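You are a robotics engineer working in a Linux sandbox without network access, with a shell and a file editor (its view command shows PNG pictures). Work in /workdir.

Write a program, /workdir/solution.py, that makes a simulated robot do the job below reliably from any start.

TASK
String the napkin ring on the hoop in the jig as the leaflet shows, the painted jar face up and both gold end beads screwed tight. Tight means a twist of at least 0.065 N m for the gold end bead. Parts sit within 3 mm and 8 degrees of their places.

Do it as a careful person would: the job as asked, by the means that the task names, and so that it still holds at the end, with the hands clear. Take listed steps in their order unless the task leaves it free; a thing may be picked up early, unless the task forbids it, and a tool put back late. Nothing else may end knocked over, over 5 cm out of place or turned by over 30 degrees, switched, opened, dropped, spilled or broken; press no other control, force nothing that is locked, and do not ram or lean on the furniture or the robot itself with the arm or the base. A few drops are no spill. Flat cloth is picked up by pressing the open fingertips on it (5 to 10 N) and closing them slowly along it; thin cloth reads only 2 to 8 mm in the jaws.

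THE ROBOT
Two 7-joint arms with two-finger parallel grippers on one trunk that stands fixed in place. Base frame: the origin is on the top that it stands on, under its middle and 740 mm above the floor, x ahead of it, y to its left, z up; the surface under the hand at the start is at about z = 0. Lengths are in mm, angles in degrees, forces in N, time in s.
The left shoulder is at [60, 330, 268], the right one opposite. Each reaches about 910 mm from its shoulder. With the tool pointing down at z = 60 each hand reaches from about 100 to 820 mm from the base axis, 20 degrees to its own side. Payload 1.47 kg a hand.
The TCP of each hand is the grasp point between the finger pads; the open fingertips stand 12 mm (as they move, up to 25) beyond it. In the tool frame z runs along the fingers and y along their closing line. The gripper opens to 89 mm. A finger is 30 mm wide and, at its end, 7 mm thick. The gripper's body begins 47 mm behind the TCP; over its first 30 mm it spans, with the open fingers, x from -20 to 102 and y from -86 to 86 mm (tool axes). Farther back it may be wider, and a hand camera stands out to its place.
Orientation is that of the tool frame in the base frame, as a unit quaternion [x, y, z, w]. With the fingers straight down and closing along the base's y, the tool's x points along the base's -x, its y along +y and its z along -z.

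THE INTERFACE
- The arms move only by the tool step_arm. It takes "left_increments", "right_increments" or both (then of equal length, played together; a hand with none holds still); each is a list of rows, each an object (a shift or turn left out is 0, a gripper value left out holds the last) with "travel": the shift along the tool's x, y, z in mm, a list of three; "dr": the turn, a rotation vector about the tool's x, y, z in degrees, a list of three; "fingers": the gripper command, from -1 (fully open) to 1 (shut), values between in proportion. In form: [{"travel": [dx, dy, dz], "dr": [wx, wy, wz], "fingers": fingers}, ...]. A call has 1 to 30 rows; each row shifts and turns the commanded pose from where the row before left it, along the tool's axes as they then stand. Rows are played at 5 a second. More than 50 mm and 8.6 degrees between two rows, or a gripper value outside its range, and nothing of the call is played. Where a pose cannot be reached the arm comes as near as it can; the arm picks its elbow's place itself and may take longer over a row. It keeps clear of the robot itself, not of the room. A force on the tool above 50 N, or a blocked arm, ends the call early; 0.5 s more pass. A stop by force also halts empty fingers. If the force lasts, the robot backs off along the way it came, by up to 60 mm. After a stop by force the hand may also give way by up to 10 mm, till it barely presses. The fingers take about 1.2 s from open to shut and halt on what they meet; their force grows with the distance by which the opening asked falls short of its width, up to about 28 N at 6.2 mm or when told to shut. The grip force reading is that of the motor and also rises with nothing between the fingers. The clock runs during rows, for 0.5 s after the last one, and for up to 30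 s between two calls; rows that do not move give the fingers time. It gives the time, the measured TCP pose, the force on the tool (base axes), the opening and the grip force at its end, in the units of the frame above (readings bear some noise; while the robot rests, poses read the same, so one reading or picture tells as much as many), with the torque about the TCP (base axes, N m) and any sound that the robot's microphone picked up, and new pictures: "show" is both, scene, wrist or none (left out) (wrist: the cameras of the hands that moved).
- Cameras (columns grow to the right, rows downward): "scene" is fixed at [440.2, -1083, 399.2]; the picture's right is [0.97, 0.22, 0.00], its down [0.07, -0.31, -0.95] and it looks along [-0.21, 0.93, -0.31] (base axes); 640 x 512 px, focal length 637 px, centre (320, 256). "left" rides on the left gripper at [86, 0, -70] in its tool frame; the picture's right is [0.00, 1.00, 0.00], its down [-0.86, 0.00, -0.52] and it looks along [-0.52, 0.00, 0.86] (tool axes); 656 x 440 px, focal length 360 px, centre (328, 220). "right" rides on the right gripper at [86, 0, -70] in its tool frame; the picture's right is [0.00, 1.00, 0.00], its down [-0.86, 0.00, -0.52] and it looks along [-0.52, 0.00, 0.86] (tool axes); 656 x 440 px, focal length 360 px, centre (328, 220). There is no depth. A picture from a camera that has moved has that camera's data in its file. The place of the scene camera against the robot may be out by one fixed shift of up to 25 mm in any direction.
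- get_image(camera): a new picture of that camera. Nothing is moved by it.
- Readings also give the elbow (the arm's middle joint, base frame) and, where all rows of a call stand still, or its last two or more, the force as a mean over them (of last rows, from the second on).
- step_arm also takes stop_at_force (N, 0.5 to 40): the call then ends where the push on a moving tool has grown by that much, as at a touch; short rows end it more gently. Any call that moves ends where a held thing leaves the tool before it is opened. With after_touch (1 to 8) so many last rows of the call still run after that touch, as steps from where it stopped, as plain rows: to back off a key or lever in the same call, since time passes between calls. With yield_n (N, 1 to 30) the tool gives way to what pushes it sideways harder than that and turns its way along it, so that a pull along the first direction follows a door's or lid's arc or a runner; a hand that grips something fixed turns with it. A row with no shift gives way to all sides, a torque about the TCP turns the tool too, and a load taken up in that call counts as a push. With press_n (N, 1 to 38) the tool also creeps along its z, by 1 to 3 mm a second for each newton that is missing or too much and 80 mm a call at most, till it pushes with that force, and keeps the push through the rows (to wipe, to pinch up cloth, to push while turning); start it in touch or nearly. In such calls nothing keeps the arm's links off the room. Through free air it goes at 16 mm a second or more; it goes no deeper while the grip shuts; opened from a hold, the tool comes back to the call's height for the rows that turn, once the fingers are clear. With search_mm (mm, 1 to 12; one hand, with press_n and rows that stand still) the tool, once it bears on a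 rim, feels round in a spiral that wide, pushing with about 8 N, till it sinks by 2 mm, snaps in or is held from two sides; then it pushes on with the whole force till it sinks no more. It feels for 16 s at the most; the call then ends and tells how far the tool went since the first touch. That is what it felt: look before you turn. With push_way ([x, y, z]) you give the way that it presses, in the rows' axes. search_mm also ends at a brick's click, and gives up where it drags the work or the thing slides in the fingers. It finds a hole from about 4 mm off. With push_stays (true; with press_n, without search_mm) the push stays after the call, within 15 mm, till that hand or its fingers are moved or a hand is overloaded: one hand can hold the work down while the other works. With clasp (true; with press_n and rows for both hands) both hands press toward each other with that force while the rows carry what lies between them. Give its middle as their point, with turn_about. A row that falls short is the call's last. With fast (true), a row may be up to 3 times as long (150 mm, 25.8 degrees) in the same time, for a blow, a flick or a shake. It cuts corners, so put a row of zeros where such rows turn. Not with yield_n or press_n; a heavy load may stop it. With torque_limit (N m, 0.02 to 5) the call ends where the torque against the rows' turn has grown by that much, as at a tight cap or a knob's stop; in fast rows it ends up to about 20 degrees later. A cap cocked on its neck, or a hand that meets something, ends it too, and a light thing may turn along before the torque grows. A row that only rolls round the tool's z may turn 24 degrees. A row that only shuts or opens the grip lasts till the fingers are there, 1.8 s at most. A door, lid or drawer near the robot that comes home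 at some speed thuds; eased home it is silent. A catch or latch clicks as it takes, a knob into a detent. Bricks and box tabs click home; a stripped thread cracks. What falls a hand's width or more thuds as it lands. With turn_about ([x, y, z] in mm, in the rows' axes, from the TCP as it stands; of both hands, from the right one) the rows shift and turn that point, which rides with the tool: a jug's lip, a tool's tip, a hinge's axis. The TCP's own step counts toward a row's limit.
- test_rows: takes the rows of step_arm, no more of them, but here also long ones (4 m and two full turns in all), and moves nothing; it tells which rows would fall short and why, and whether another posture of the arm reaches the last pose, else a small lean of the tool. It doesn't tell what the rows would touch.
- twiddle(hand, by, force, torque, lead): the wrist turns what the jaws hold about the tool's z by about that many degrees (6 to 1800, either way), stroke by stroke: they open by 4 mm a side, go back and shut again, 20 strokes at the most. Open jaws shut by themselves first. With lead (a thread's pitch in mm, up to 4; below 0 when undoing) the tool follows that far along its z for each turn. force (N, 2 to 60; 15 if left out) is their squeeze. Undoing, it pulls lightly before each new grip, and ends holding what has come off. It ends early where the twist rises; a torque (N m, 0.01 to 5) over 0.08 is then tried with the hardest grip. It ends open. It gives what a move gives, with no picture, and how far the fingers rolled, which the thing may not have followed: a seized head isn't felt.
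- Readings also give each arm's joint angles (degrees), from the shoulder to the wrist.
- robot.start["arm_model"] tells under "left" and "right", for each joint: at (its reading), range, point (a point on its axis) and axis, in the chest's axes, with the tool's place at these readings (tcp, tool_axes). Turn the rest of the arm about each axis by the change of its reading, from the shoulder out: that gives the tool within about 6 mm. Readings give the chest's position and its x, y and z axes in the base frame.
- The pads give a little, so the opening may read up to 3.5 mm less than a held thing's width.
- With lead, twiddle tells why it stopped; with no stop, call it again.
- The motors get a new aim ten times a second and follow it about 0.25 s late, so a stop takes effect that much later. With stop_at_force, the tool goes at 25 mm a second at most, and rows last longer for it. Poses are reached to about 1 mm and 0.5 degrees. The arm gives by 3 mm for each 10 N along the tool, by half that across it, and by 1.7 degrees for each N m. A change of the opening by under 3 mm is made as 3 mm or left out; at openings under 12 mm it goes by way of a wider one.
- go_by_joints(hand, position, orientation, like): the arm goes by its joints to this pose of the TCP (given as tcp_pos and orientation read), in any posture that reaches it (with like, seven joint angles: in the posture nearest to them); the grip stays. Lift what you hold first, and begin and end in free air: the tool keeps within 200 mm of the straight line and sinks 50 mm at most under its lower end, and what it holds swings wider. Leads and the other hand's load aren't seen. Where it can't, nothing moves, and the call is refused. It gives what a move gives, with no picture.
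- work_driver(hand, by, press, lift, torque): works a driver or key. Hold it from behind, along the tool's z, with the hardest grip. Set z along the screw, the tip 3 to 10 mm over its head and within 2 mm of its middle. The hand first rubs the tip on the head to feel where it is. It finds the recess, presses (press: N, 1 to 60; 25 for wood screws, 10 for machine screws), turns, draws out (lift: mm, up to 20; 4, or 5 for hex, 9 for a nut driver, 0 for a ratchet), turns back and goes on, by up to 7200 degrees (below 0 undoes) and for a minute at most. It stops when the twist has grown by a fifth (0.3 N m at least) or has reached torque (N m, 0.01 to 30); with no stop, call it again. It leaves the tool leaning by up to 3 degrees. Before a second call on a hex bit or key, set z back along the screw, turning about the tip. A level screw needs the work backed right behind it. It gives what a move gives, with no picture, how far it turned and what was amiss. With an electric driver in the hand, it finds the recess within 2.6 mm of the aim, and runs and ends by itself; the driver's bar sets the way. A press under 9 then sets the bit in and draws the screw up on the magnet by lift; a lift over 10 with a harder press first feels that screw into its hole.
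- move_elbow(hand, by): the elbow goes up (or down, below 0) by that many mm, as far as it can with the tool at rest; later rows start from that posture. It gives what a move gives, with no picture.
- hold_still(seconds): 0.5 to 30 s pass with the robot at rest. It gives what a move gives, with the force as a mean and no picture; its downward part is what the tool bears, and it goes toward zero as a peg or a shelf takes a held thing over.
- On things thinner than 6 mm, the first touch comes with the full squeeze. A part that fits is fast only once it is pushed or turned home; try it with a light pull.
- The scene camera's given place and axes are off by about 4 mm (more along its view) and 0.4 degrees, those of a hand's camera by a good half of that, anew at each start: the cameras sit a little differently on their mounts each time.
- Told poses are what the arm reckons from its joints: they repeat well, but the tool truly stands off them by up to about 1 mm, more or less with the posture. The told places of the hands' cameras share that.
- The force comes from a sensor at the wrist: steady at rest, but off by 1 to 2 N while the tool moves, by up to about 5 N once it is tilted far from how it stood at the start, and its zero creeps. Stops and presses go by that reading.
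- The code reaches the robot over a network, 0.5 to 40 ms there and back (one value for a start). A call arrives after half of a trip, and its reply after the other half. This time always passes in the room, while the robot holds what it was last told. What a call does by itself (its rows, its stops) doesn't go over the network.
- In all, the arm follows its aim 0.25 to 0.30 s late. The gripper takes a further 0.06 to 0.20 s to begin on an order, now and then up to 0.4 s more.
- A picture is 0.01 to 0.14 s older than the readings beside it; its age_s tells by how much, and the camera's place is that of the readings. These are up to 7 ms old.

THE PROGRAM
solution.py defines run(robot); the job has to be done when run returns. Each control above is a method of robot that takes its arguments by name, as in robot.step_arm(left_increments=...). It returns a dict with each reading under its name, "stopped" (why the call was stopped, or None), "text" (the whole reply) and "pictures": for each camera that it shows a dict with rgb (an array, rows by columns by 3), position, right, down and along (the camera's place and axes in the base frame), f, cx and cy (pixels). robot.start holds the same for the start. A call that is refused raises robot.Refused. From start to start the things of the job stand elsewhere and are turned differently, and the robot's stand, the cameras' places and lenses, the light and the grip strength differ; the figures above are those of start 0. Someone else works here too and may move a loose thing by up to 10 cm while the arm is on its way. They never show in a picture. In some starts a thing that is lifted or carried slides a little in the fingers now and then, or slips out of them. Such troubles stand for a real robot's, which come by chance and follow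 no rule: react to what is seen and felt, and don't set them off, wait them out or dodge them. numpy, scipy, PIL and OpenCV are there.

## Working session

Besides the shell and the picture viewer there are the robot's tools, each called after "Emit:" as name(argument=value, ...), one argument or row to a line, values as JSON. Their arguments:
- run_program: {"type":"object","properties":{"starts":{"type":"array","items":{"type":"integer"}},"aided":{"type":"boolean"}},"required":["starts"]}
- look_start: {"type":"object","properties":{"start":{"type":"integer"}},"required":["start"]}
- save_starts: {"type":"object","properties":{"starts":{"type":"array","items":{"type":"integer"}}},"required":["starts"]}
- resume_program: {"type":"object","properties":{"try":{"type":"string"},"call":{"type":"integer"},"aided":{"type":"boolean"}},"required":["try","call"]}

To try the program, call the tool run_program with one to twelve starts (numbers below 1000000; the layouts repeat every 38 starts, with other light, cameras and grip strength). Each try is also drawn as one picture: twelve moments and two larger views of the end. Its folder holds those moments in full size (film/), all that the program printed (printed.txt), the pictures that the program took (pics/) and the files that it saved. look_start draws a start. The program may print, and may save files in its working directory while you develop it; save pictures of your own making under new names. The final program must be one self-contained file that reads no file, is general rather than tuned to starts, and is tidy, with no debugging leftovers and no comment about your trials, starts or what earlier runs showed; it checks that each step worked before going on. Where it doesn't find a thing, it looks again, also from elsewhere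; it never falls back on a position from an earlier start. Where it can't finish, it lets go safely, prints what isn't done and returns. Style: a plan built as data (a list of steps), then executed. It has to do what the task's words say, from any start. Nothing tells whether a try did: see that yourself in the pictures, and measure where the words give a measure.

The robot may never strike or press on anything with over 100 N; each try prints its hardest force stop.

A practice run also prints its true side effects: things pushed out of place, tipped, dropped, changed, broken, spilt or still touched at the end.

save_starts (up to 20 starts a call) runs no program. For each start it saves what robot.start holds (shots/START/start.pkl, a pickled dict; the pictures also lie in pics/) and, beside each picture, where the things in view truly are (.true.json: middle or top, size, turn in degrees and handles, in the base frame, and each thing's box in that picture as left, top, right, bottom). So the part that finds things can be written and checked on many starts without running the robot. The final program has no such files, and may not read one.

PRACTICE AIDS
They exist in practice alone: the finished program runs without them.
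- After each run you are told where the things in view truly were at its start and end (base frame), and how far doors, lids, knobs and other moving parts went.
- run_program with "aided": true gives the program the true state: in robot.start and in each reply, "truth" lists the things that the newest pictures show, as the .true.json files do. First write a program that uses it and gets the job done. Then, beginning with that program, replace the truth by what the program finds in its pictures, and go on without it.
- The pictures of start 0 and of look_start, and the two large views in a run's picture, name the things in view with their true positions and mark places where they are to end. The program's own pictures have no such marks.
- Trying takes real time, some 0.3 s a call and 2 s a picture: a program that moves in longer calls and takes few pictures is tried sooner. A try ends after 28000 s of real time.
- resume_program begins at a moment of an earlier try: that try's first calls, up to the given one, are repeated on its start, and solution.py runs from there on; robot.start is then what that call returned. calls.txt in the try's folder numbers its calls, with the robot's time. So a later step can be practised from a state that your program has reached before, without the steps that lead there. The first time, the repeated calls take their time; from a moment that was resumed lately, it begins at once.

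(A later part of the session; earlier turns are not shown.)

```bash
cd /workdir; cat src/a_head.py src/b_geom.py
```

```text
"""Strings the napkin ring on the hoop in its jig: on each post a blue bead, a white bead,
then the jar medallion over both, then a gold end bead screwed tight on each.

Lengths are in mm, angles in degrees, forces in N, all in the robot's base frame.
"""
import copy
import functools
import itertools
from contextlib import contextmanager, suppress
from dataclasses import dataclass

import cv2
import numpy as np
from scipy import ndimage
from scipy.spatial.transform import Rotation


# ---------------------------------------------------------------- geometry

UP = np.array([0.0, 0.0, 1.0])


class Trouble(Exception):
    """A move or a check has failed."""


def turn(axis, degrees):
    """Rotation matrix, or a stack of them, about the x, y or z axis."""
    a = np.radians(np.asarray(degrees, float))
    i, j = {"x": (1, 2), "y": (2, 0), "z": (0, 1)}[axis]
    R = np.tile(np.eye(3), a.shape + (1, 1))
    R[..., i, i] = R[..., j, j] = np.cos(a)
    R[..., j, i] = np.sin(a)
    R[..., i, j] = -np.sin(a)
    return R


def tool_axes(yaw, lean=0.0):
    """Fingers down, the camera looking toward yaw; a positive lean lifts the camera."""
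    return turn("z", yaw) @ turn("y", lean) @ np.diag([-1.0, 1.0, -1.0])


def norm(v):
    return np.linalg.norm(v, axis=-1)


def unit(v):
    return v / np.maximum(norm(v), 1e-9)[..., None]


def wrap(degrees, period=360.0):
    return (degrees + period / 2) % period - period / 2


def heading(v):
    return np.degrees(np.arctan2(v[1], v[0]))


def angle(a, b):
    return np.degrees(np.arccos(np.clip(np.sum(unit(a) * unit(b), -1), -1, 1)))


def grid(*axes):
    """All points of a grid, one a row."""
    return np.stack(np.meshgrid(*axes, indexing="ij"), -1).reshape(-1, len(axes)).astype(float)


def ring(count):
    """Unit vectors round the z axis."""
    return turn("z", np.arange(count) * 360.0 / count)[:, :, 0]


def all_ways(count):
    """Unit vectors spread evenly over the sphere."""
    z = 1 - (2 * np.arange(count) + 1) / count
    return turn("z", np.arange(count) * 137.508)[:, :, 0] * np.sqrt(1 - z * z)[:, None] + np.outer(z, UP)


@dataclass
class Frame:
    """Where a thing stands: a point of it and its turn about the vertical."""
    at: np.ndarray
    yaw: float

    def place(self, local):
        return self.at + np.asarray(local, float) @ turn("z", self.yaw).T

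    def local(self, points):
        return (np.asarray(points, float) - self.at) @ turn("z", self.yaw)


# ---------------------------------------------------------------- the arm's build

UPPER_ARM = np.array([52.5, 0.0, 293.0])
FOREARM = np.array([-77.5, 0.0, 342.5])
WRIST = np.array([-76.0, 0.0, 246.7])
OPEN = 88.8


def tip_reach(opening):
    """How far the fingertips stand beyond the TCP."""
    return float(np.interp(opening, [0, 13, 22, 31, 44, 55, 67, 78, OPEN],
                           [24.3, 25.3, 25.4, 24.9, 23.6, 21.9, 19.5, 16.4, 12.4]))


def hand_boxes(opening):
    """The gripper with its camera as boxes (low corner, high corner) in the tool frame."""
    pad, tip = opening / 2, tip_reach(opening)
    boxes = [((-16, -pad - 46, -70), (16, pad + 46, tip - 56)),
             ((-24, -53, -100), (24, 53, -45)),
             ((-38, -50, -160), (38, 50, -80)),
             ((20, -16, -125), (104, 16, -50))]
    for thick, top, end in ((7, tip - 12, tip), (13.5, tip - 38, tip - 12), (30, tip - 58, tip - 38)):
        boxes += [((-15, pad, top), (15, pad + thick, end)), ((-15, -pad - thick, top), (15, -pad, end))]
    return np.array(boxes, float)


class Kinematics:
    """Forward and inverse kinematics of one arm."""

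    def __init__(self, start, side):
        model = start["arm_model"][side]
        self.shoulder = np.add(model["point"][0], start["chest position"])
        sign = np.sign(model["axis"][0][2])
        self.signs = np.array([sign, 1, sign, 1, sign, 1, sign])
        self.range = np.array(model["range"], float)

    def forward(self, q):
        """TCP, tool axes, elbow and wrist for joint angles q (one set or many)."""
        q = np.asarray(q, float) * self.signs
        upper = turn("z", q[..., 0]) @ turn("y", q[..., 1]) @ turn("z", q[..., 2])
        fore = upper @ turn("y", q[..., 3])
        hand = fore @ turn("z", q[..., 4]) @ turn("y", q[..., 5])
        elbow = self.shoulder + upper @ UPPER_ARM
        wrist = elbow + fore @ FOREARM
        return wrist + hand @ WRIST, hand @ turn("z", q[..., 6] + 180), elbow, wrist

    def inverse(self, p, R):
        """Postures that reach a pose, found in closed form for each of many last joint angles."""
        q7 = np.arange(-165.0, 166.0, 3.0)
        hand = R @ turn("z", -q7 - 180)
        span = p - hand @ WRIST - self.shoulder
        bend = (norm(span) ** 2 - norm(UPPER_ARM) ** 2 - norm(FOREARM) ** 2) / (2 * norm(UPPER_ARM) * norm(FOREARM))
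        q7, hand, span, bend = (a[np.abs(bend) < 0.97] for a in (q7, hand, span, bend))
        q4 = np.degrees(np.arccos(bend)) + angle(UPPER_ARM, FOREARM)
        knee = turn("y", q4)
        line, side = unit(UPPER_ARM + knee @ FOREARM), np.broadcast_to([0.0, 1.0, 0.0], span.shape)
        rest = np.stack([line, np.cross(side, line), side], 1)
        fore = np.einsum("nij,nj->ni", rest, knee[:, :, 2])
        # The elbow swings round the shoulder-wrist line till the forearm is square to the wrist's hinge.
        line, hinge = unit(span), hand[:, :, 1]
        along = np.sum(line * hinge, 1)
        across = hinge - along[:, None] * line
        swing = -fore[:, 0] * along / (fore[:, 1] * np.maximum(norm(across), 1e-9))
        found = []
        for way in (1, -1):
            aside = way * np.sqrt(np.clip(1 - swing ** 2, 0, 1))
            out = swing[:, None] * unit(across) + aside[:, None] * np.cross(line, unit(across))
            upper = np.stack([line, out, np.cross(line, out)], -1) @ rest
            W = np.swapaxes(upper @ knee, 1, 2) @ hand
            q = np.degrees([np.arctan2(upper[:, 1, 2], upper[:, 0, 2]), np.arccos(np.clip(upper[:, 2, 2], -1, 1)),
                            np.arctan2(upper[:, 2, 1], -upper[:, 2, 0]), np.radians(q4),
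                            np.arctan2(-W[:, 0, 1], W[:, 1, 1]), np.arctan2(-W[:, 2, 0], W[:, 2, 2]),
                            np.radians(q7)]).T[np.abs(swing) <= 1]
            found += [q, wrap(q * [1, -1, 1, 1, 1, 1, 1] + [180, 0, 180, 0, 0, 0, 0])]
        q = np.vstack(found) * self.signs
        return q[self.slack(q).min(1) > 4]

    def slack(self, q):
        return np.minimum(q - self.range[:, 0], self.range[:, 1] - q)

    def strain(self, q):
        """How awkward postures are: elbow low, links twisted, joints near their ends."""
        _, _, elbow, wrist = self.forward(q)
        line = unit(wrist - self.shoulder)
        out = elbow - self.shoulder
        out = unit(out - np.sum(out * line, -1)[..., None] * line)
        swing = angle(out, UP - line[..., 2:] * line)
        tight = np.clip(1 - self.slack(q) / [25, 25, 25, 18, 25, 25, 45], 0, 1)
        return (swing / 30) ** 2 + (q[..., 2] / 90) ** 2 + (q[..., 4] / 90) ** 2 + 3 * (tight ** 2).sum(-1)


# ---------------------------------------------------------------- what is in the way

def balls(points, radius):
    points = np.reshape(points, (-1, 3))
    return np.column_stack([points, np.full(len(points), float(radius))])


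def block(low, high, radius):
    """Balls that line the inside of a box."""
    low, high = np.add(low, radius), np.subtract(high, radius)
    points = grid(*[np.linspace(a, b, int(np.ceil((b - a) / (1.2 * radius))) + 1) for a, b in zip(low, high)])
    return points[(np.isclose(points, low) | np.isclose(points, high)).any(1)]


def rod(a, b, radius):
    return balls(np.linspace(a, b, int(norm(np.subtract(b, a)) / radius) + 2), radius)


def trunk():
    """The camera mast between the arms, with its foot and bracket."""
    foot = np.vstack([ring(36) * 44 + z * UP for z in (6, 15, 25, 35)] + [ring(18) * 30 + z * UP for z in (50, 70)])
    return np.vstack([balls(foot, 9), balls(block((-110, -27, 82), (82, 27, 98), 8), 13),
                      rod((0, 0, 98), (-150, 0, 700), 26)])


class Room:
    """Obstacles as balls (x, y, z, radius), by name, above a level that the hand keeps over."""

    def __init__(self):
        self.things = {"trunk": trunk()}
        self.level = 0.0

    def cloud(self, without=()):
        return np.vstack([points for name, points in self.things.items() if name not in without])


def hand_gap(cloud, p, R, boxes, level=0.0):
    """Least distances of the hand at a pose from the obstacles and from the level below."""
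    middle, half = boxes.mean(1), (boxes[:, 1] - boxes[:, 0]) / 2
    height = (p[2] + middle @ R[2] - half @ np.abs(R[2])).min() - level
    local = (cloud[:, :3] - p) @ R
    near = (np.abs(local - [30, 0, -65]) < np.add([120, 135, 135], cloud[:, 3:])).all(1)
    outside = np.maximum(np.abs(local[near, None] - middle) - half, 0)
    gaps = np.sqrt(np.einsum("ijk,ijk->ij", outside, outside).min(1, initial=1e6)) - cloud[near, 3]
    return gaps.min(initial=40.0), height


def link_balls(kinematics, q):
    """Balls along the links, from the shoulder to the gripper's flange."""
    p, R, elbow, wrist = kinematics.forward(q)
    return np.vstack([rod(kinematics.shoulder, elbow, 62), rod(elbow, wrist, 56),
                      rod(p - 250 * R[:, 2], p - 175 * R[:, 2], 48)])


def ball_gap(a, b):
    squares = (a[:, :3] ** 2).sum(1)[:, None] + (b[:, :3] ** 2).sum(1) - 2 * a[:, :3] @ b[:, :3].T
    return (np.sqrt(np.maximum(squares, 0)) - a[:, 3:] - b[:, 3]).min()



def in_sight(cloud, eye, point, margin):
    """Whether the line of sight to a point passes all obstacles by a margin, but for its last stretch."""
    way, length = unit(eye - point), norm(eye - point)
    along = np.clip((cloud[:, :3] - point) @ way, 14, length)
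    return (norm(cloud[:, :3] - point - along[:, None] * way) - cloud[:, 3]).min() > margin
```

```bash
cd /workdir; cat src/d_arm.py
```

```text
# ---------------------------------------------------------------- moving an arm

class Arm:
    """One arm: free moves by its joints round the obstacles, short moves in straight lines."""

    def __init__(self, robot, side, room):
        self.robot, self.side, self.room = robot, side, room
        self.sign = 1 if side == "left" else -1
        self.kinematics = Kinematics(robot.start, side)
        self.reply = robot.start
        self.aim = self.pose()
        self.load = np.zeros((0, 2, 3))
        self.mount = Mount()
        self.other, self.rest_posture, self.parked = None, None, False
        self.barred = []

    def read(self, name):
        return np.array(self.reply[f"{self.side}_{name}"], float)

    def pose(self):
        return self.read("tcp_pos"), Rotation.from_quat(self.read("orientation")).as_matrix()

    def joints(self):
        return self.read("joint angles")

    def opening(self):
        return float(self.read("gripper_width"))

    def boxes(self, opening=None):
        return np.vstack([hand_boxes(self.opening() if opening is None else opening), self.load])

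    def column(self):
        shoulder = self.kinematics.shoulder
        return np.vstack([rod(shoulder * [1, 1, 0], shoulder - 80 * UP, 54), balls(shoulder, 95),
                          balls(ring(36) * 59 + shoulder * [1, 1, 0] + 4 * UP, 7)])

    def body(self, q):
        """The whole arm in a posture, as an obstacle to the other one."""
        p, R, _, _ = self.kinematics.forward(q)
        hand = balls(p + np.array([[0, 0, -30], [40, 0, -90]]) @ R.T, 85)
        return np.vstack([self.column(), link_balls(self.kinematics, q), hand])

    def obstacles(self, without=()):
        """What the links and what the hand must keep clear of, with the other arm at its rest."""
        rest = self.other.rest_posture if self.other.rest_posture is not None else self.other.joints()
        cloud = np.vstack([self.room.cloud(without), self.other.body(rest)])
        return cloud, np.vstack([cloud, self.column()])

    def clearance(self, p, R, boxes, without=(), level=0.0):
        return min(hand_gap(self.obstacles(without)[1], p, R, boxes, level))

    def link_gap(self, q, cloud):
        links = link_balls(self.kinematics, q)
        return min(ball_gap(links, cloud), (links[3:, 2] - links[3:, 3]).min())

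    def posture(self, p, R, like=None):
        """The easiest posture for a pose that keeps the links clear, and its strain."""
        options = self.kinematics.inverse(p, R)
        if not len(options) or any(norm(p - at) < 25 and angle(R[:, 0], way) < 20 for at, way in self.barred):
            return None, np.inf
        strain = self.kinematics.strain(options)
        cost = strain if like is None else strain + (norm(options - like) / 40) ** 2
        cloud = self.obstacles()[0]
        for i in np.argsort(cost)[:24]:
            if strain[i] < 9 and self.link_gap(options[i], cloud) > 8:
                return options[i], strain[i]
        return None, np.inf

    def effort(self, poses, opening, without=()):
        """How awkward and how tight it is to take the hand through these poses; infinite where it can't be done."""
        cloud, boxes = self.obstacles(without)[1], hand_boxes(opening)
        gaps, heights = np.array([hand_gap(cloud, p, R, boxes) for p, R in poses]).T
        if gaps.min() < 1.5 or heights.min() < 0:
            return np.inf
        last, worst = None, 0
        for p, R in poses:
            q, strain = self.posture(p, R, like=last)
            if q is None or last is not None and np.abs(q - last).max() > 50:
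                return np.inf
            last, worst = q, max(worst, strain)
        return worst + 12 / gaps.min() + ((norm((p - self.kinematics.shoulder)[:2]) - 400) / 300) ** 2

    def gap(self, q, clouds, boxes):
        p, R, _, _ = self.kinematics.forward(q)
        return min(*hand_gap(clouds[1], p, R, boxes, self.room.level), self.link_gap(q, clouds[0]) + 6)

    def ways_out(self, q):
        """Postures that draw the hand back or lift it from where it is in a posture, the nearest first."""
        p, R, _, _ = self.kinematics.forward(q)
        inward = unit((self.kinematics.shoulder - p) * [1, 1, 0])
        stops = [p - 70 * R[:, 2]] + [p + (z - p[2]) * UP + pull * inward
                                      for z, pull in ((160, 0), (250, 0), (250, 100), (360, 0), (360, 100)) if z > p[2]]
        return [via for via in (self.posture(stop, R, like=q)[0] for stop in stops) if via is not None]

    def route(self, goal):
        """Postures that lead to the goal by straight, clear moves of the joints."""
        start, clouds, boxes = self.joints(), self.obstacles(), self.boxes()
        if self.gap(goal, clouds, boxes) < 1:
            raise Trouble("there is no room for the hand")
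        at_ends = min(self.gap(q, clouds, boxes) for q in (start, goal)) - 1.5

        @functools.cache
        def clear(a, b, margin):
            count = int(np.abs(np.subtract(b, a)) @ [11, 11, 6, 9, 4, 5, 2] / 12) + 2
            steps = np.linspace(a, b, count)[np.argsort(np.arange(count) * 0.618 % 1)]
            return all(self.gap(q, clouds, boxes) >= min(margin, at_ends) for q in steps)

        if clear(tuple(start), tuple(goal), 14):
            return [goal]
        rests = [self.rest_posture] * (self.rest_posture is not None)
        vias = itertools.product([None] + self.ways_out(start), [None] + rests, [None] + self.ways_out(goal))
        paths = [[q for q in (start, *via, goal) if q is not None] for via in vias]
        paths.sort(key=lambda path: np.abs(np.diff(path, axis=0)).sum() + 10 * len(path))
        for margin, path in itertools.product((14, 6), paths):
            if all(clear(tuple(a), tuple(b), margin) for a, b in zip(path, path[1:])):
                return path[1:]
        raise Trouble("there is no clear way for the arm")

    def spread(self, opening):
        """Sets the opening of the empty hand, first drawing it back to where the fingers have room for that."""
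        boxes = np.vstack([hand_boxes(width) for width in np.linspace(opening, self.opening(), 5)])
        clouds, here = self.obstacles(), self.joints()
        if abs(opening - self.opening()) > 2 and self.gap(here, clouds, boxes) < 5:
            self.travel(next((q for q in self.ways_out(here) if self.gap(q, clouds, boxes) > 5), self.rest_posture))
        self.fingers(opening)

    def travel(self, goal, opening=None):
        """Goes to a posture through free air. A pose on the way that the robot refuses isn't tried again."""
        if goal is not self.rest_posture:
            self.other.park()
        if opening:
            self.spread(opening)
        path = self.route(goal)
        self.parked = False
        for q in path:
            p, R, _, _ = self.kinematics.forward(q)
            try:
                self.reply = self.robot.go_by_joints(hand=self.side, position=p.tolist(), like=q.tolist(),
                                                     orientation=Rotation.from_matrix(R).as_quat().tolist())
            except self.robot.Refused as refusal:
                self.barred.append((p, R[:, 0]))
                if q is goal or q is self.rest_posture:
                    raise Trouble(f"the arm can't go there ({refusal})") from refusal
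                self.travel(goal)
                return
            arrived = not self.reply["stopped"] and norm(self.pose()[0] - p) < 4
            self.aim = (p, R) if arrived else self.pose()
            if not arrived:
                raise Trouble(f"the arm was held up ({self.reply['stopped']})")

    def go(self, p, R, opening=None):
        q, _ = self.posture(p, R)
        if q is None:
            raise Trouble("the pose is out of reach")
        self.travel(q, opening)

    def park(self):
        if self.rest_posture is not None and not self.parked:
            self.travel(self.rest_posture)
            self.parked = True

    def rows(self, stops, pace):
        """Rows that shift the aim through the given points, by at most pace mm a row."""
        (p, R), rows = self.aim, []
        for stop in stops:
            count = int(np.ceil(norm(stop - p) / pace)) or 1
            rows += [{"travel": ((stop - p) @ R / count).tolist()} for _ in range(count)]
            p = stop
        return rows

    def step(self, rows, **options):
        """Plays rows; tells whether they were stopped."""
        self.parked = False
        for first in range(0, len(rows), 30):
            self.reply = self.robot.step_arm(**{f"{self.side}_increments": rows[first:first + 30]}, **options)
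            if self.reply["stopped"]:
                return True
        return False

    def shift(self, *stops, pace=20.0, **options):
        """Moves in straight lines without turning; tells whether a touch ended the move."""
        start, R = self.aim
        touched = self.step(self.rows(stops, pace), **options)
        end, here = stops[-1], self.pose()[0]
        if touched or norm(here - end) > 4:
            way = unit(end - start)
            on_line = start + way * ((here - start) @ way)
            end = on_line if norm(on_line - here) < 2.5 else here
        self.aim = (end, R)
        return touched

    def glide(self, *stops, **options):
        """Moves in straight lines that have to be free."""
        if self.shift(*stops, **options) or norm(self.aim[0] - stops[-1]) > 4:
            raise Trouble(f"the hand was held up ({self.reply['stopped']})")

    def feel(self, stop, pace=1.0):
        """Creeps toward a point; tells whether it touched something on the way."""
        return self.shift(stop, pace=pace, stop_at_force=3)

    def swing(self, goal, pace=6.0, about=(0, 0, 0), **options):
        """Turns the hand to other axes, about a point of the tool frame; tells whether that was stopped."""
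        p, R = self.aim
        twist = Rotation.from_matrix(R.T @ goal).as_rotvec(degrees=True)
        count = int(np.ceil(norm(twist) / pace - 1e-6)) or 1
        stopped = self.step([{"dr": (twist / count).tolist()}] * count, turn_about=list(about), **options)
        if stopped:
            done = Rotation.from_matrix(R.T @ self.pose()[1]).as_rotvec() @ unit(twist)
            goal = R @ Rotation.from_rotvec(done * unit(twist)).as_matrix()
        self.aim = (p + (R - goal) @ about, goal)
        return stopped

    def fingers(self, opening):
        """Sets the opening; zero squeezes what is between the pads."""
        if opening == 0 or abs(opening - self.opening()) > 2:
            self.step([{"fingers": float(np.clip(1 - 2 * opening / OPEN, -1, 1))}, {}])

    def picture(self):
        return self.robot.get_image(camera=self.side)["pictures"][self.side]

    def look(self):
        return self.mount.view(self.picture(), *self.pose(), self.opening())
```

```bash
cd /workdir; cat src/e_bench.py src/f_hands.py
```

```text
# ---------------------------------------------------------------- the bench and what lies on it

# Where the left camera stands for the survey (x, y), with the tool's yaw and lean; the right one mirrors it.
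SURVEY = [(400, 440, -150, 25), (560, 290, -170, 31), (720, 110, 170, 31),
          (470, 60, 180, 25), (320, 130, -160, 10), (250, 60, -170, 20)]


# Heights of a part's middle (of the medallion's top) over what it stands on, and in its place on the hoop.
MIDDLE = {"blue": 8.0, "white": 8.0, "gold": 5.4, "medallion": THICKNESS}
SEAT = {"blue": 45.8, "white": 62.3, "medallion": 74.8, "gold": 82.1}
PEG = 22.0


@dataclass(eq=False)
class Part:
    """A loose part. hole is the way that a bead's hole opens, once it has been inspected."""
    kind: str
    at: np.ndarray
    hole: np.ndarray = None
    yaw: float = 0.0

    def balls(self):
        if self.kind != "medallion":
            return balls(self.at, RADIUS[self.kind] + 2 * (self.hole is None))
        points = np.vstack([ring(24) * 25, ring(12) * 15, [[0, 0, 0]], grid([-38, -32, 32, 38], [-3, 3], [0])])
        return balls(Frame(self.at, self.yaw).place(points - 2.5 * UP), 4)


def tilt(kind, hole):
    """How far a bead is from standing as it has to on a post."""
    off = angle(hole, -UP)
    return off if kind == "gold" else np.minimum(off, 180 - off)


def shown_from(way):
    """How well each of WAYS on a ball shows to a camera that stands this way from it."""
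    return np.clip((WAYS @ way - 0.35) / 0.25, 0, 1)


class Bench:
    """Both arms, and what is known of the things before them."""

    def __init__(self, robot):
        self.room = Room()
        self.arms = [Arm(robot, side, self.room) for side in ("left", "right")]
        self.arms[0].other, self.arms[1].other = self.arms[::-1]
        self.jig = self.tips = self.ground = None
        self.parts, self.surveys, self.stale, self.mounted = [], 0, True, False

    def get_ready(self):
        """Takes both hands above all that stands on the table, each to its rest."""
        self.room.level = 285
        for arm in self.arms:
            if arm.aim[0][2] < 330:
                arm.shift(np.r_[arm.aim[0][:2], 330], pace=30)
        for arm in self.arms:
            rest = arm.kinematics.shoulder * [1, 1, 0] + [220, arm.sign * 250, 350]
            posture = arm.posture(rest, tool_axes(-arm.sign * 150))[0]
            arm.travel(posture)
            arm.rest_posture, arm.parked = posture, True

    def overview(self):
        """Pictures of the whole table from above, each time from somewhat different places."""
        offset, views = turn("z", 140 * self.surveys)[:, 0] * 45 * (self.surveys > 0), []
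        self.surveys += 1
        for arm in sorted(self.arms, key=lambda arm: arm.parked):
            shots = []
            for x, y, yaw, lean in SURVEY:
                R = tool_axes(arm.sign * yaw, lean)
                with suppress(Trouble):
                    arm.go(np.array([x, arm.sign * y, 435.0]) + offset - R @ CAMERA_AT, R, OPEN)
                    shots.append((arm.picture(), *arm.pose(), arm.opening()))
            if not arm.mount.known and not (shots and arm.mount.calibrate([shot[0] for shot in shots])):
                raise Trouble(f"the {arm.side} camera doesn't show its fingers")
            views += [arm.mount.view(*shot) for shot in shots]
        robot = [np.vstack([ring(12) * 70 + arm.kinematics.shoulder * [1, 1, z] for z in (0, 1.2)]) for arm in self.arms]
        robot += [np.vstack([ring(12) * 55, ring(12) * 55 + 40 * UP]), grid([-110, 85], [-30, 30], [75, 105])]
        for view, body in itertools.product(views, robot):
            view.hide(body)
        return views

    def hoop(self):
        """The posts with all that may be on them, as an obstacle."""
        top = Part("medallion", self.jig.at + SEAT["medallion"] * UP, yaw=self.jig.yaw)
        return np.vstack([rod(tip - 40 * UP, tip, 9) for tip in self.tips] + [top.balls()] * self.mounted)

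    def survey(self):
        """Finds the leaflet, the jig, the boards and the loose parts."""
        self.read_overview(self.overview())
        self.stale = False

    def read_overview(self, views):
        def hide(corners):
            for view in views:
                view.hide(corners)

        stand, score = find_stand(views)
        if score < 0.9:
            raise Trouble("the leaflet isn't in sight")
        if self.jig is None:
            jig, score = find_jig(Chart(views, 3.0))
            if score < 0.7:
                raise Trouble("the jig isn't in sight")
            self.jig, self.tips = jig, jig.place(POSTS)
        stand.yaw += 180 * (stand.local(self.jig.at)[1] > 0)
        slope = grid(np.linspace(-210, 210, 30), np.linspace(0, 1, 21))
        faces = [np.outer(slope[:, 0], [1, 0, 0]) + [0, y, 0] + np.outer(slope[:, 1], [0, 38.5 - y, 265]) for y in (-90, 90)]
        things = {"trunk": trunk(), "leaflet": balls(stand.place(np.vstack(faces)), 14),
                  "jig": np.vstack([balls(self.jig.place(block((-49, -18, 0), (49, 18, 30), 5)), 6),
                                    balls(self.jig.place(grid([-66, -58, 58, 66], [-8, 0, 8], [0])), 5)]),
                  "hoop": self.hoop()}
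        hide(stand.place(STAND * [1.04, 1.08, 1.04]))
        hide(self.jig.place(grid([-50, 50], [-19, 19], [0, 31])))
        for tip in self.tips:
            hide(tip + grid([-10, 10], [-10, 10], [-50, 8]))

        if self.mounted:
            hide(self.jig.at + SEAT["medallion"] * UP + ring(16) * 33)
        medallion, score = find_medallion(Chart(views, 3.0))
        chart, fine = Chart(views, 3.0), Chart(views, 2.0)
        taken, found = fine.inside(self.jig, 73, 18), []
        if score > 1.0 and not self.mounted:
            found.append((Part("medallion", medallion.at, yaw=medallion.yaw), True))
            hide(medallion.place(np.vstack([ring(16) * 30, grid([-43, 43], [-7, 7], [0])])))
            taken |= fine.inside(medallion, 44, 8) | fine.inside(medallion, 24, 24)
        for name, (board, score) in find_boards(chart).items():
            (x, y), pegs = BOARDS[name]
            if found and name == "medallion board" and norm(medallion.at - board.at) < 45:
                board.yaw += 90 * np.round((medallion.yaw - board.yaw) / 90)
            if score > 0.45:
                things[name] = balls(board.place(block((-x, -y, 0), (x, y, 8), 4)), 4.3)
                things[name + " pegs"] = np.vstack([balls(board.place(pegs + 10 * UP), 5), balls(board.place(pegs + 19 * UP), 4)])
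        for kind in RADIUS:
            found += [(Part(kind, at), score > (0.25 if rank < 2 else 0.5))
                      for rank, (at, score) in enumerate(find_beads(fine, kind, taken))]
        self.parts = [part for part, _ in found]
        self.room.things = {**things, **{part: part.balls() for part, likely in found if likely}}
        self.room.level = 20
        self.ground = find_ground(chart)

    def forget(self, part):
        self.parts = [other for other in self.parts if other is not part]
        self.room.things.pop(part, None)

    def note(self, part):
        """Keeps a part's new place, in the stead of whatever was thought to lie there."""
        for other in self.parts:
            if other is part or norm(other.at - part.at) < 11:
                self.forget(other)
        self.parts.insert(0, part)
        self.room.things[part] = part.balls()

    def look_at(self, point, gain, own):
        """A close view of a point, from the open side that gain rates highest; None where no side gains."""
        options = []
        for azimuth, rise, distance in grid(np.arange(0, 360, 20), (22, 35, 50, 65, 85), (140, 190, 250)):
            way = turn("z", azimuth) @ turn("y", -rise)[:, 0]
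            R = tool_axes(azimuth + 180, rise + CAMERA_TILT - 90)
            worth = gain(way) * np.sqrt(140 / distance)
            for arm in self.arms:
                change = angle(R[:, 1], arm.aim[1][:, 1]) / 1800 + 0.3 * arm.parked
                span = norm((point - arm.kinematics.shoulder)[:2])
                options.append((worth * (1 - change - abs(span - 420) / 1000), arm, point + distance * way, R))
        cloud = self.room.cloud([own])
        for worth, arm, eye, R in sorted(options, key=lambda option: -option[0]):
            if worth <= 0:
                break
            p = eye - R @ CAMERA_AT
            if in_sight(cloud, eye, point, 5) and arm.clearance(p, R, hand_boxes(OPEN), level=12) > 12:
                posture, strain = arm.posture(p, R)
                if strain < 5:
                    with suppress(Trouble):
                        arm.travel(posture, OPEN)
                        return arm.look()
        return None

    def views_round(self, point, own, most, lowest=-0.6):
        """Yields a growing list of close views of a point, each from the side that adds most to those before."""
        unseen, views = (WAYS[:, 2] > lowest) * 1.0, []
        for _ in range(most):
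            view = self.look_at(point, lambda way: unseen @ shown_from(way), own)
            if view is None:
                return
            unseen *= 1 - 0.85 * shown_from(-view.way_to(point))
            views.append(view)
            yield views

    def inspect(self, bead):
        """Looks at a bead from several sides for its place and its hole; tells whether it is there."""
        kind, at, surfaces = bead.kind, None, []
        for views in self.views_round(bead.at, bead, 8 if kind == "gold" else 5):
            if at is None:
                spot, clarity = spot_ball(views, kind, bead.at, (12, 12, 12))
                if clarity < 0.6 or len(views) > 3:
                    break
                if clarity < 1 or len(views) < 2 or spot[2] < RADIUS[kind] - 2.5:
                    continue
                at = spot
            at = fit_ball(views, kind, at, (1, 1, 1))[0]
            surfaces += [surface(view, kind, at) for view in views[len(surfaces):]]
            hole, clarity = (-UP, 1) if kind != "gold" and abs(at[2] - PEG) < 2.5 else find_hole(surfaces, kind)
            if clarity >= 1 and len(views) > 1 + (kind == "gold"):
                break
        if at is None:
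            self.forget(bead)
            return False
        upright = tilt(kind, hole) < 30 or kind == "gold" and clarity < 1
        levels = np.r_[np.array([0, 8]) + (MIDDLE[kind] if upright else RADIUS[kind] - 0.6), PEG]
        level = levels[np.argmin(np.abs(levels - at[2]))]
        if abs(level - at[2]) < 2.5:
            at = fit_ball(views, kind, np.r_[at[:2], level], (1, 1, 0.02))[0]
        bead.at, bead.hole = at, -UP if upright else hole
        self.note(bead)
        return True

    def inspect_medallion(self, medallion):
        """Looks at the medallion from two sides for its place and its turn; tells whether it is there."""
        views = [[], *self.views_round(medallion.at, medallion, 2, lowest=0.3)][-1]
        share = 0
        if len(views) == 2:
            frame, _ = find_medallion(Chart(views, 1.5, medallion.at[:2] + [[-66], [66]]))
            changes = grid([0], [0], [-2, 2], [0], [0], np.arange(0, 180, 15))
            x, share = fit_medallion(views, np.r_[frame.at, 0, 0, frame.yaw], (3, 3, 4, 5, 5, 8), changes)
        if share < 0.5:
            self.forget(medallion)
            return False
        medallion.at, medallion.yaw = x[:3], x[5]
        self.note(medallion)
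        return True


# ---------------------------------------------------------------- taking parts and putting them down

WIDTH = {"blue": 17.0, "white": 17.0, "gold": 13.3, "medallion": 57.6}  # the opening with the part held
AJAR = {"blue": 30.0, "white": 30.0, "gold": 25.0, "medallion": 74.0}  # the opening for passing round it
TIP_GAP = 1.8  # how far the fingertips stay above what a part stands on
STROKE = 120.0


@dataclass
class Hold:
    """A way to hold a part: with which arm and tool axes, and where in the tool frame the part then is.
    lean is the tool's lean for putting it down again; direct, whether it may go to the hoop as it is."""
    part: Part
    arm: Arm
    R: np.ndarray
    at: np.ndarray
    lean: float = 0.0
    direct: bool = True


def grips(kind):
    """Places for a bead between the pads, each with the leans that keep the fingers off the table."""
    tip, inset = tip_reach(WIDTH[kind]), 3.5 if kind == "gold" else 4.5
    return [(np.array([0, 0, tip + TIP_GAP - MIDDLE[kind]]), np.array([0.0])),
            (np.array([inset - 15, 0, tip - inset]), np.array([-5.0, 8, 20, 35, 50, 60, 70])),
            (np.array([15 - inset, 0, tip - inset]), np.array([-25.0, -12, 0]))]


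def approach(point, at, R):
    """Stops that lead the hand to where a point lies at a given place of the tool frame."""
    p = point - R @ at
    return [p + 18 * UP - 40 * R[:, 2], p + 18 * UP, p]


def cheapest(options, effort):
    """Of options (cost, choice), the choice with the least sum of cost and effort; None if none can be done."""
    best, least = None, np.inf
    for cost, choice in sorted(options, key=lambda option: option[0]):
        if cost > least - 1:
            break
        total = cost + effort(choice)
        if total < least:
            best, least = choice, total
    return best


class Hands(Bench):
    """Takes parts up, and puts them down where they can be taken better."""

    def __init__(self, robot):
        super().__init__(robot)
        self.hold, self.failed = None, []

    def post_stops(self, post, R):
        """Two places beside a post, and one above it, from which the camera sees it past what is held."""
        return [self.tips[post] + 58 * UP + side * R[:, 1] for side in (-45, 45, 0)]

    def post_effort(self, arm, R, kind, posts):
        stops = [stop for post in posts for stop in self.post_stops(post, R)]
        low = np.r_[self.tips[posts].mean(0)[:2], SEAT[kind] + 17]
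        rolls = np.linspace(0, STROKE, 5) if kind == "gold" else [0]
        poses = [(stop, R) for stop in stops] + [(low, R @ turn("z", roll)) for roll in rolls]
        return arm.effort(poses, AJAR[kind], ["hoop"])

    def post_axes(self, arm, kind, post):
        """The easiest tool axes for an arm to bring a bead to a post; None if it can't."""
        return cheapest([(0, tool_axes(yaw)) for yaw in range(0, 360, 20)],
                        lambda R: self.post_effort(arm, R, kind, [post]))

    def hold_effort(self, hold):
        part = hold.part
        without = [part] + list(BOARDS) * bool(part.at[2] > 11)
        poses = [(stop, hold.R) for stop in approach(part.at, hold.at, hold.R)]
        tried = sum(arm is hold.arm and angle(R[:, 0], hold.R[:, 0]) < 25 for arm, R in self.failed)
        return hold.arm.effort(poses, AJAR[part.kind], without) + 4 * tried

    def bead_hold(self, bead, arms):
        """The best hold for a bead: one that takes it to the hoop with one of these arms, or else rights it most."""
        options = []
        if bead.kind == "gold" and not self.mounted and norm(bead.at - self.jig.at) < 80:
            arms = []  # the medallion would come to lie over it
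        for arm, (at, leans) in itertools.product(self.arms, grips(bead.kind)):
            for lean, yaw in grid(leans, heading(bead.hole) + np.arange(0, 360, 15)):
                R = tool_axes(yaw, lean)
                tilts = tilt(bead.kind, tool_axes(yaw, leans) @ (bead.hole @ R))
                costs = np.where(tilts < 22, 10 + tilts / 6, 20 + tilts / 8) + (abs(lean) + abs(leans)) / 70 + (at[0] != 0)
                direct = at[0] == 0 and tilts[0] < 1 and arm in arms
                hold = Hold(bead, arm, R, at, leans[np.argmin(costs)], direct)
                options.append(((0 if direct else costs.min()) + 0.5 * arm.parked, hold))
        hold = cheapest(options, self.hold_effort)
        if hold is None:
            raise Trouble(f"no hand can get at the {bead.kind} bead")
        return hold

    def sight(self, part, view):
        """Measures a part's place anew, just before it is taken."""
        if part.kind == "medallion":
            x, share = fit_medallion([view], np.r_[part.at, 0, 0, part.yaw], (2, 2, 0.5, 2, 2, 3), [0])
            at, there = x[:3], share > 0.5 and abs(x[5] - part.yaw) < 5
        else:
            at, clarity = spot_ball([view], part.kind, part.at, (6, 6, 0))
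            at, there = fit_ball([view], part.kind, at, (1, 1, 0.1))[0], clarity > 0.75
        if not there or norm(at - part.at) > 4:
            self.stale = True
            raise Trouble(f"the {part.kind} part is no longer where it was")
        part.at = at

    def take(self, hold):
        """Looks at a part once more, grips it and lifts it."""
        part, arm, R = hold.part, hold.arm, hold.R
        self.failed.append((arm, R))
        arm.go(approach(part.at, hold.at, R)[0], R, AJAR[part.kind])
        self.sight(part, arm.look())
        out, above, down = approach(part.at, hold.at, R)
        self.stale = True
        try:
            arm.glide(out, above, pace=12, stop_at_force=8)
            if arm.feel(down, pace=1.5):
                if arm.aim[0][2] > down[2] + 2:
                    raise Trouble(f"the fingers touched something by the {part.kind} part")
                arm.glide(arm.aim[0] + UP)
            arm.fingers(0)
            if abs(arm.opening() - WIDTH[part.kind]) > 2.5:
                arm.fingers(AJAR[part.kind])
                raise Trouble(f"the fingers didn't close on the {part.kind} part")
            hold.at = (part.at - arm.pose()[0]) @ R * [1, 0, 1]
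            self.hold, self.stale = hold, False
            self.failed.pop()
            half = np.array([43, 29, 5]) if part.kind == "medallion" else RADIUS[part.kind]
            arm.load = np.array([[hold.at - half, hold.at + half]])
            self.forget(part)
        finally:
            arm.shift(above, out, pace=8)
        self.check_hold()

    def check_hold(self):
        hold = self.hold
        if abs(hold.arm.opening() - WIDTH[hold.part.kind]) > 3.5:
            raise Trouble(f"the {hold.part.kind} part has slipped in the fingers")

    def let_go(self):
        hold, self.hold = self.hold, None
        hold.arm.load = hold.arm.load[:0]
        hold.arm.fingers(AJAR[hold.part.kind])

    def free_spots(self, arm):
        """Places on the table with room all round, within easy reach, and their costs."""
        cloud = np.vstack([self.room.cloud()] + [other.column() for other in self.arms])
        room = np.array([(norm(cloud[:, :2] - spot[:2]) - cloud[:, 3]).min() for spot in self.ground])
        worker = min(self.arms, key=lambda other: abs(norm((self.jig.at - other.kinematics.shoulder)[:2]) - 400))
        costs = np.maximum(130 - room, 0) / 12 + norm(self.ground - self.jig.at) / 250
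        for each in (arm, worker):
            costs += ((norm((self.ground - each.kinematics.shoulder)[:, :2]) - 430) / 170) ** 2
        best = np.argsort(np.where(room > 55, costs, np.inf))[:24:2]
        return zip(self.ground[best], costs[best])

    def put_down(self):
        """Sets what is held on a free spot of the table."""
        hold = self.hold
        part, arm, kind = hold.part, hold.arm, hold.part.kind
        rise = RADIUS.get(kind, 8) * UP

        def effort(choice):
            spot, R = choice
            return arm.effort([(stop, R) for stop in approach(spot + rise, hold.at, R)], AJAR[kind])

        choice = cheapest([(cost, (spot, tool_axes(yaw, hold.lean)))
                           for spot, cost in self.free_spots(arm) for yaw in range(0, 360, 30)], effort)
        if choice is None:
            raise Trouble("there is no free spot within reach")
        spot, R = choice
        out, above, down = approach(spot + rise, hold.at, R)
        arm.go(out, R)
        arm.glide(above, down + 8 * UP, pace=10)
        arm.feel(down - 8 * UP, pace=0.8)
        self.check_hold()
        self.let_go()
        arm.glide(above, out, pace=8)
        self.note(Part(kind, spot + MIDDLE[kind] * UP, yaw=heading(R[:, 0])))

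    def recover(self):
        """Frees the hands after a step has failed."""
        if self.hold and self.hold.arm.opening() > 5:
            self.put_down()
        elif self.hold:
            self.let_go()
            self.stale = True

    def loose(self, kind, known=()):
        """The likeliest loose part of a kind, inspected."""
        if self.stale:
            self.survey()
        for part in [part for part in self.parts if part.kind == kind and part not in known]:
            if part in self.parts and (self.inspect_medallion(part) if kind == "medallion" else
                                       part.hole is not None or self.inspect(part)):
                if all(norm(part.at - other.at) > 11 for other in known):
                    return part
        self.stale = True
        raise Trouble(f"no {kind} part is to be seen")

    def set_out(self, kind, posts):
        """Direct holds for a bead for each post. Beads that lie badly are first righted on a free spot."""
        holds = []
        for post in posts:
            arms = [arm for arm in self.arms if self.post_axes(arm, kind, post) is not None]
            for _ in range(6):
                hold = self.bead_hold(self.loose(kind, [hold.part for hold in holds]), arms)
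                if hold.direct:
                    holds.append(hold)
                    break
                self.take(hold)
                self.put_down()
            else:
                raise Trouble(f"the {kind} bead won't stand upright")
        return holds
```

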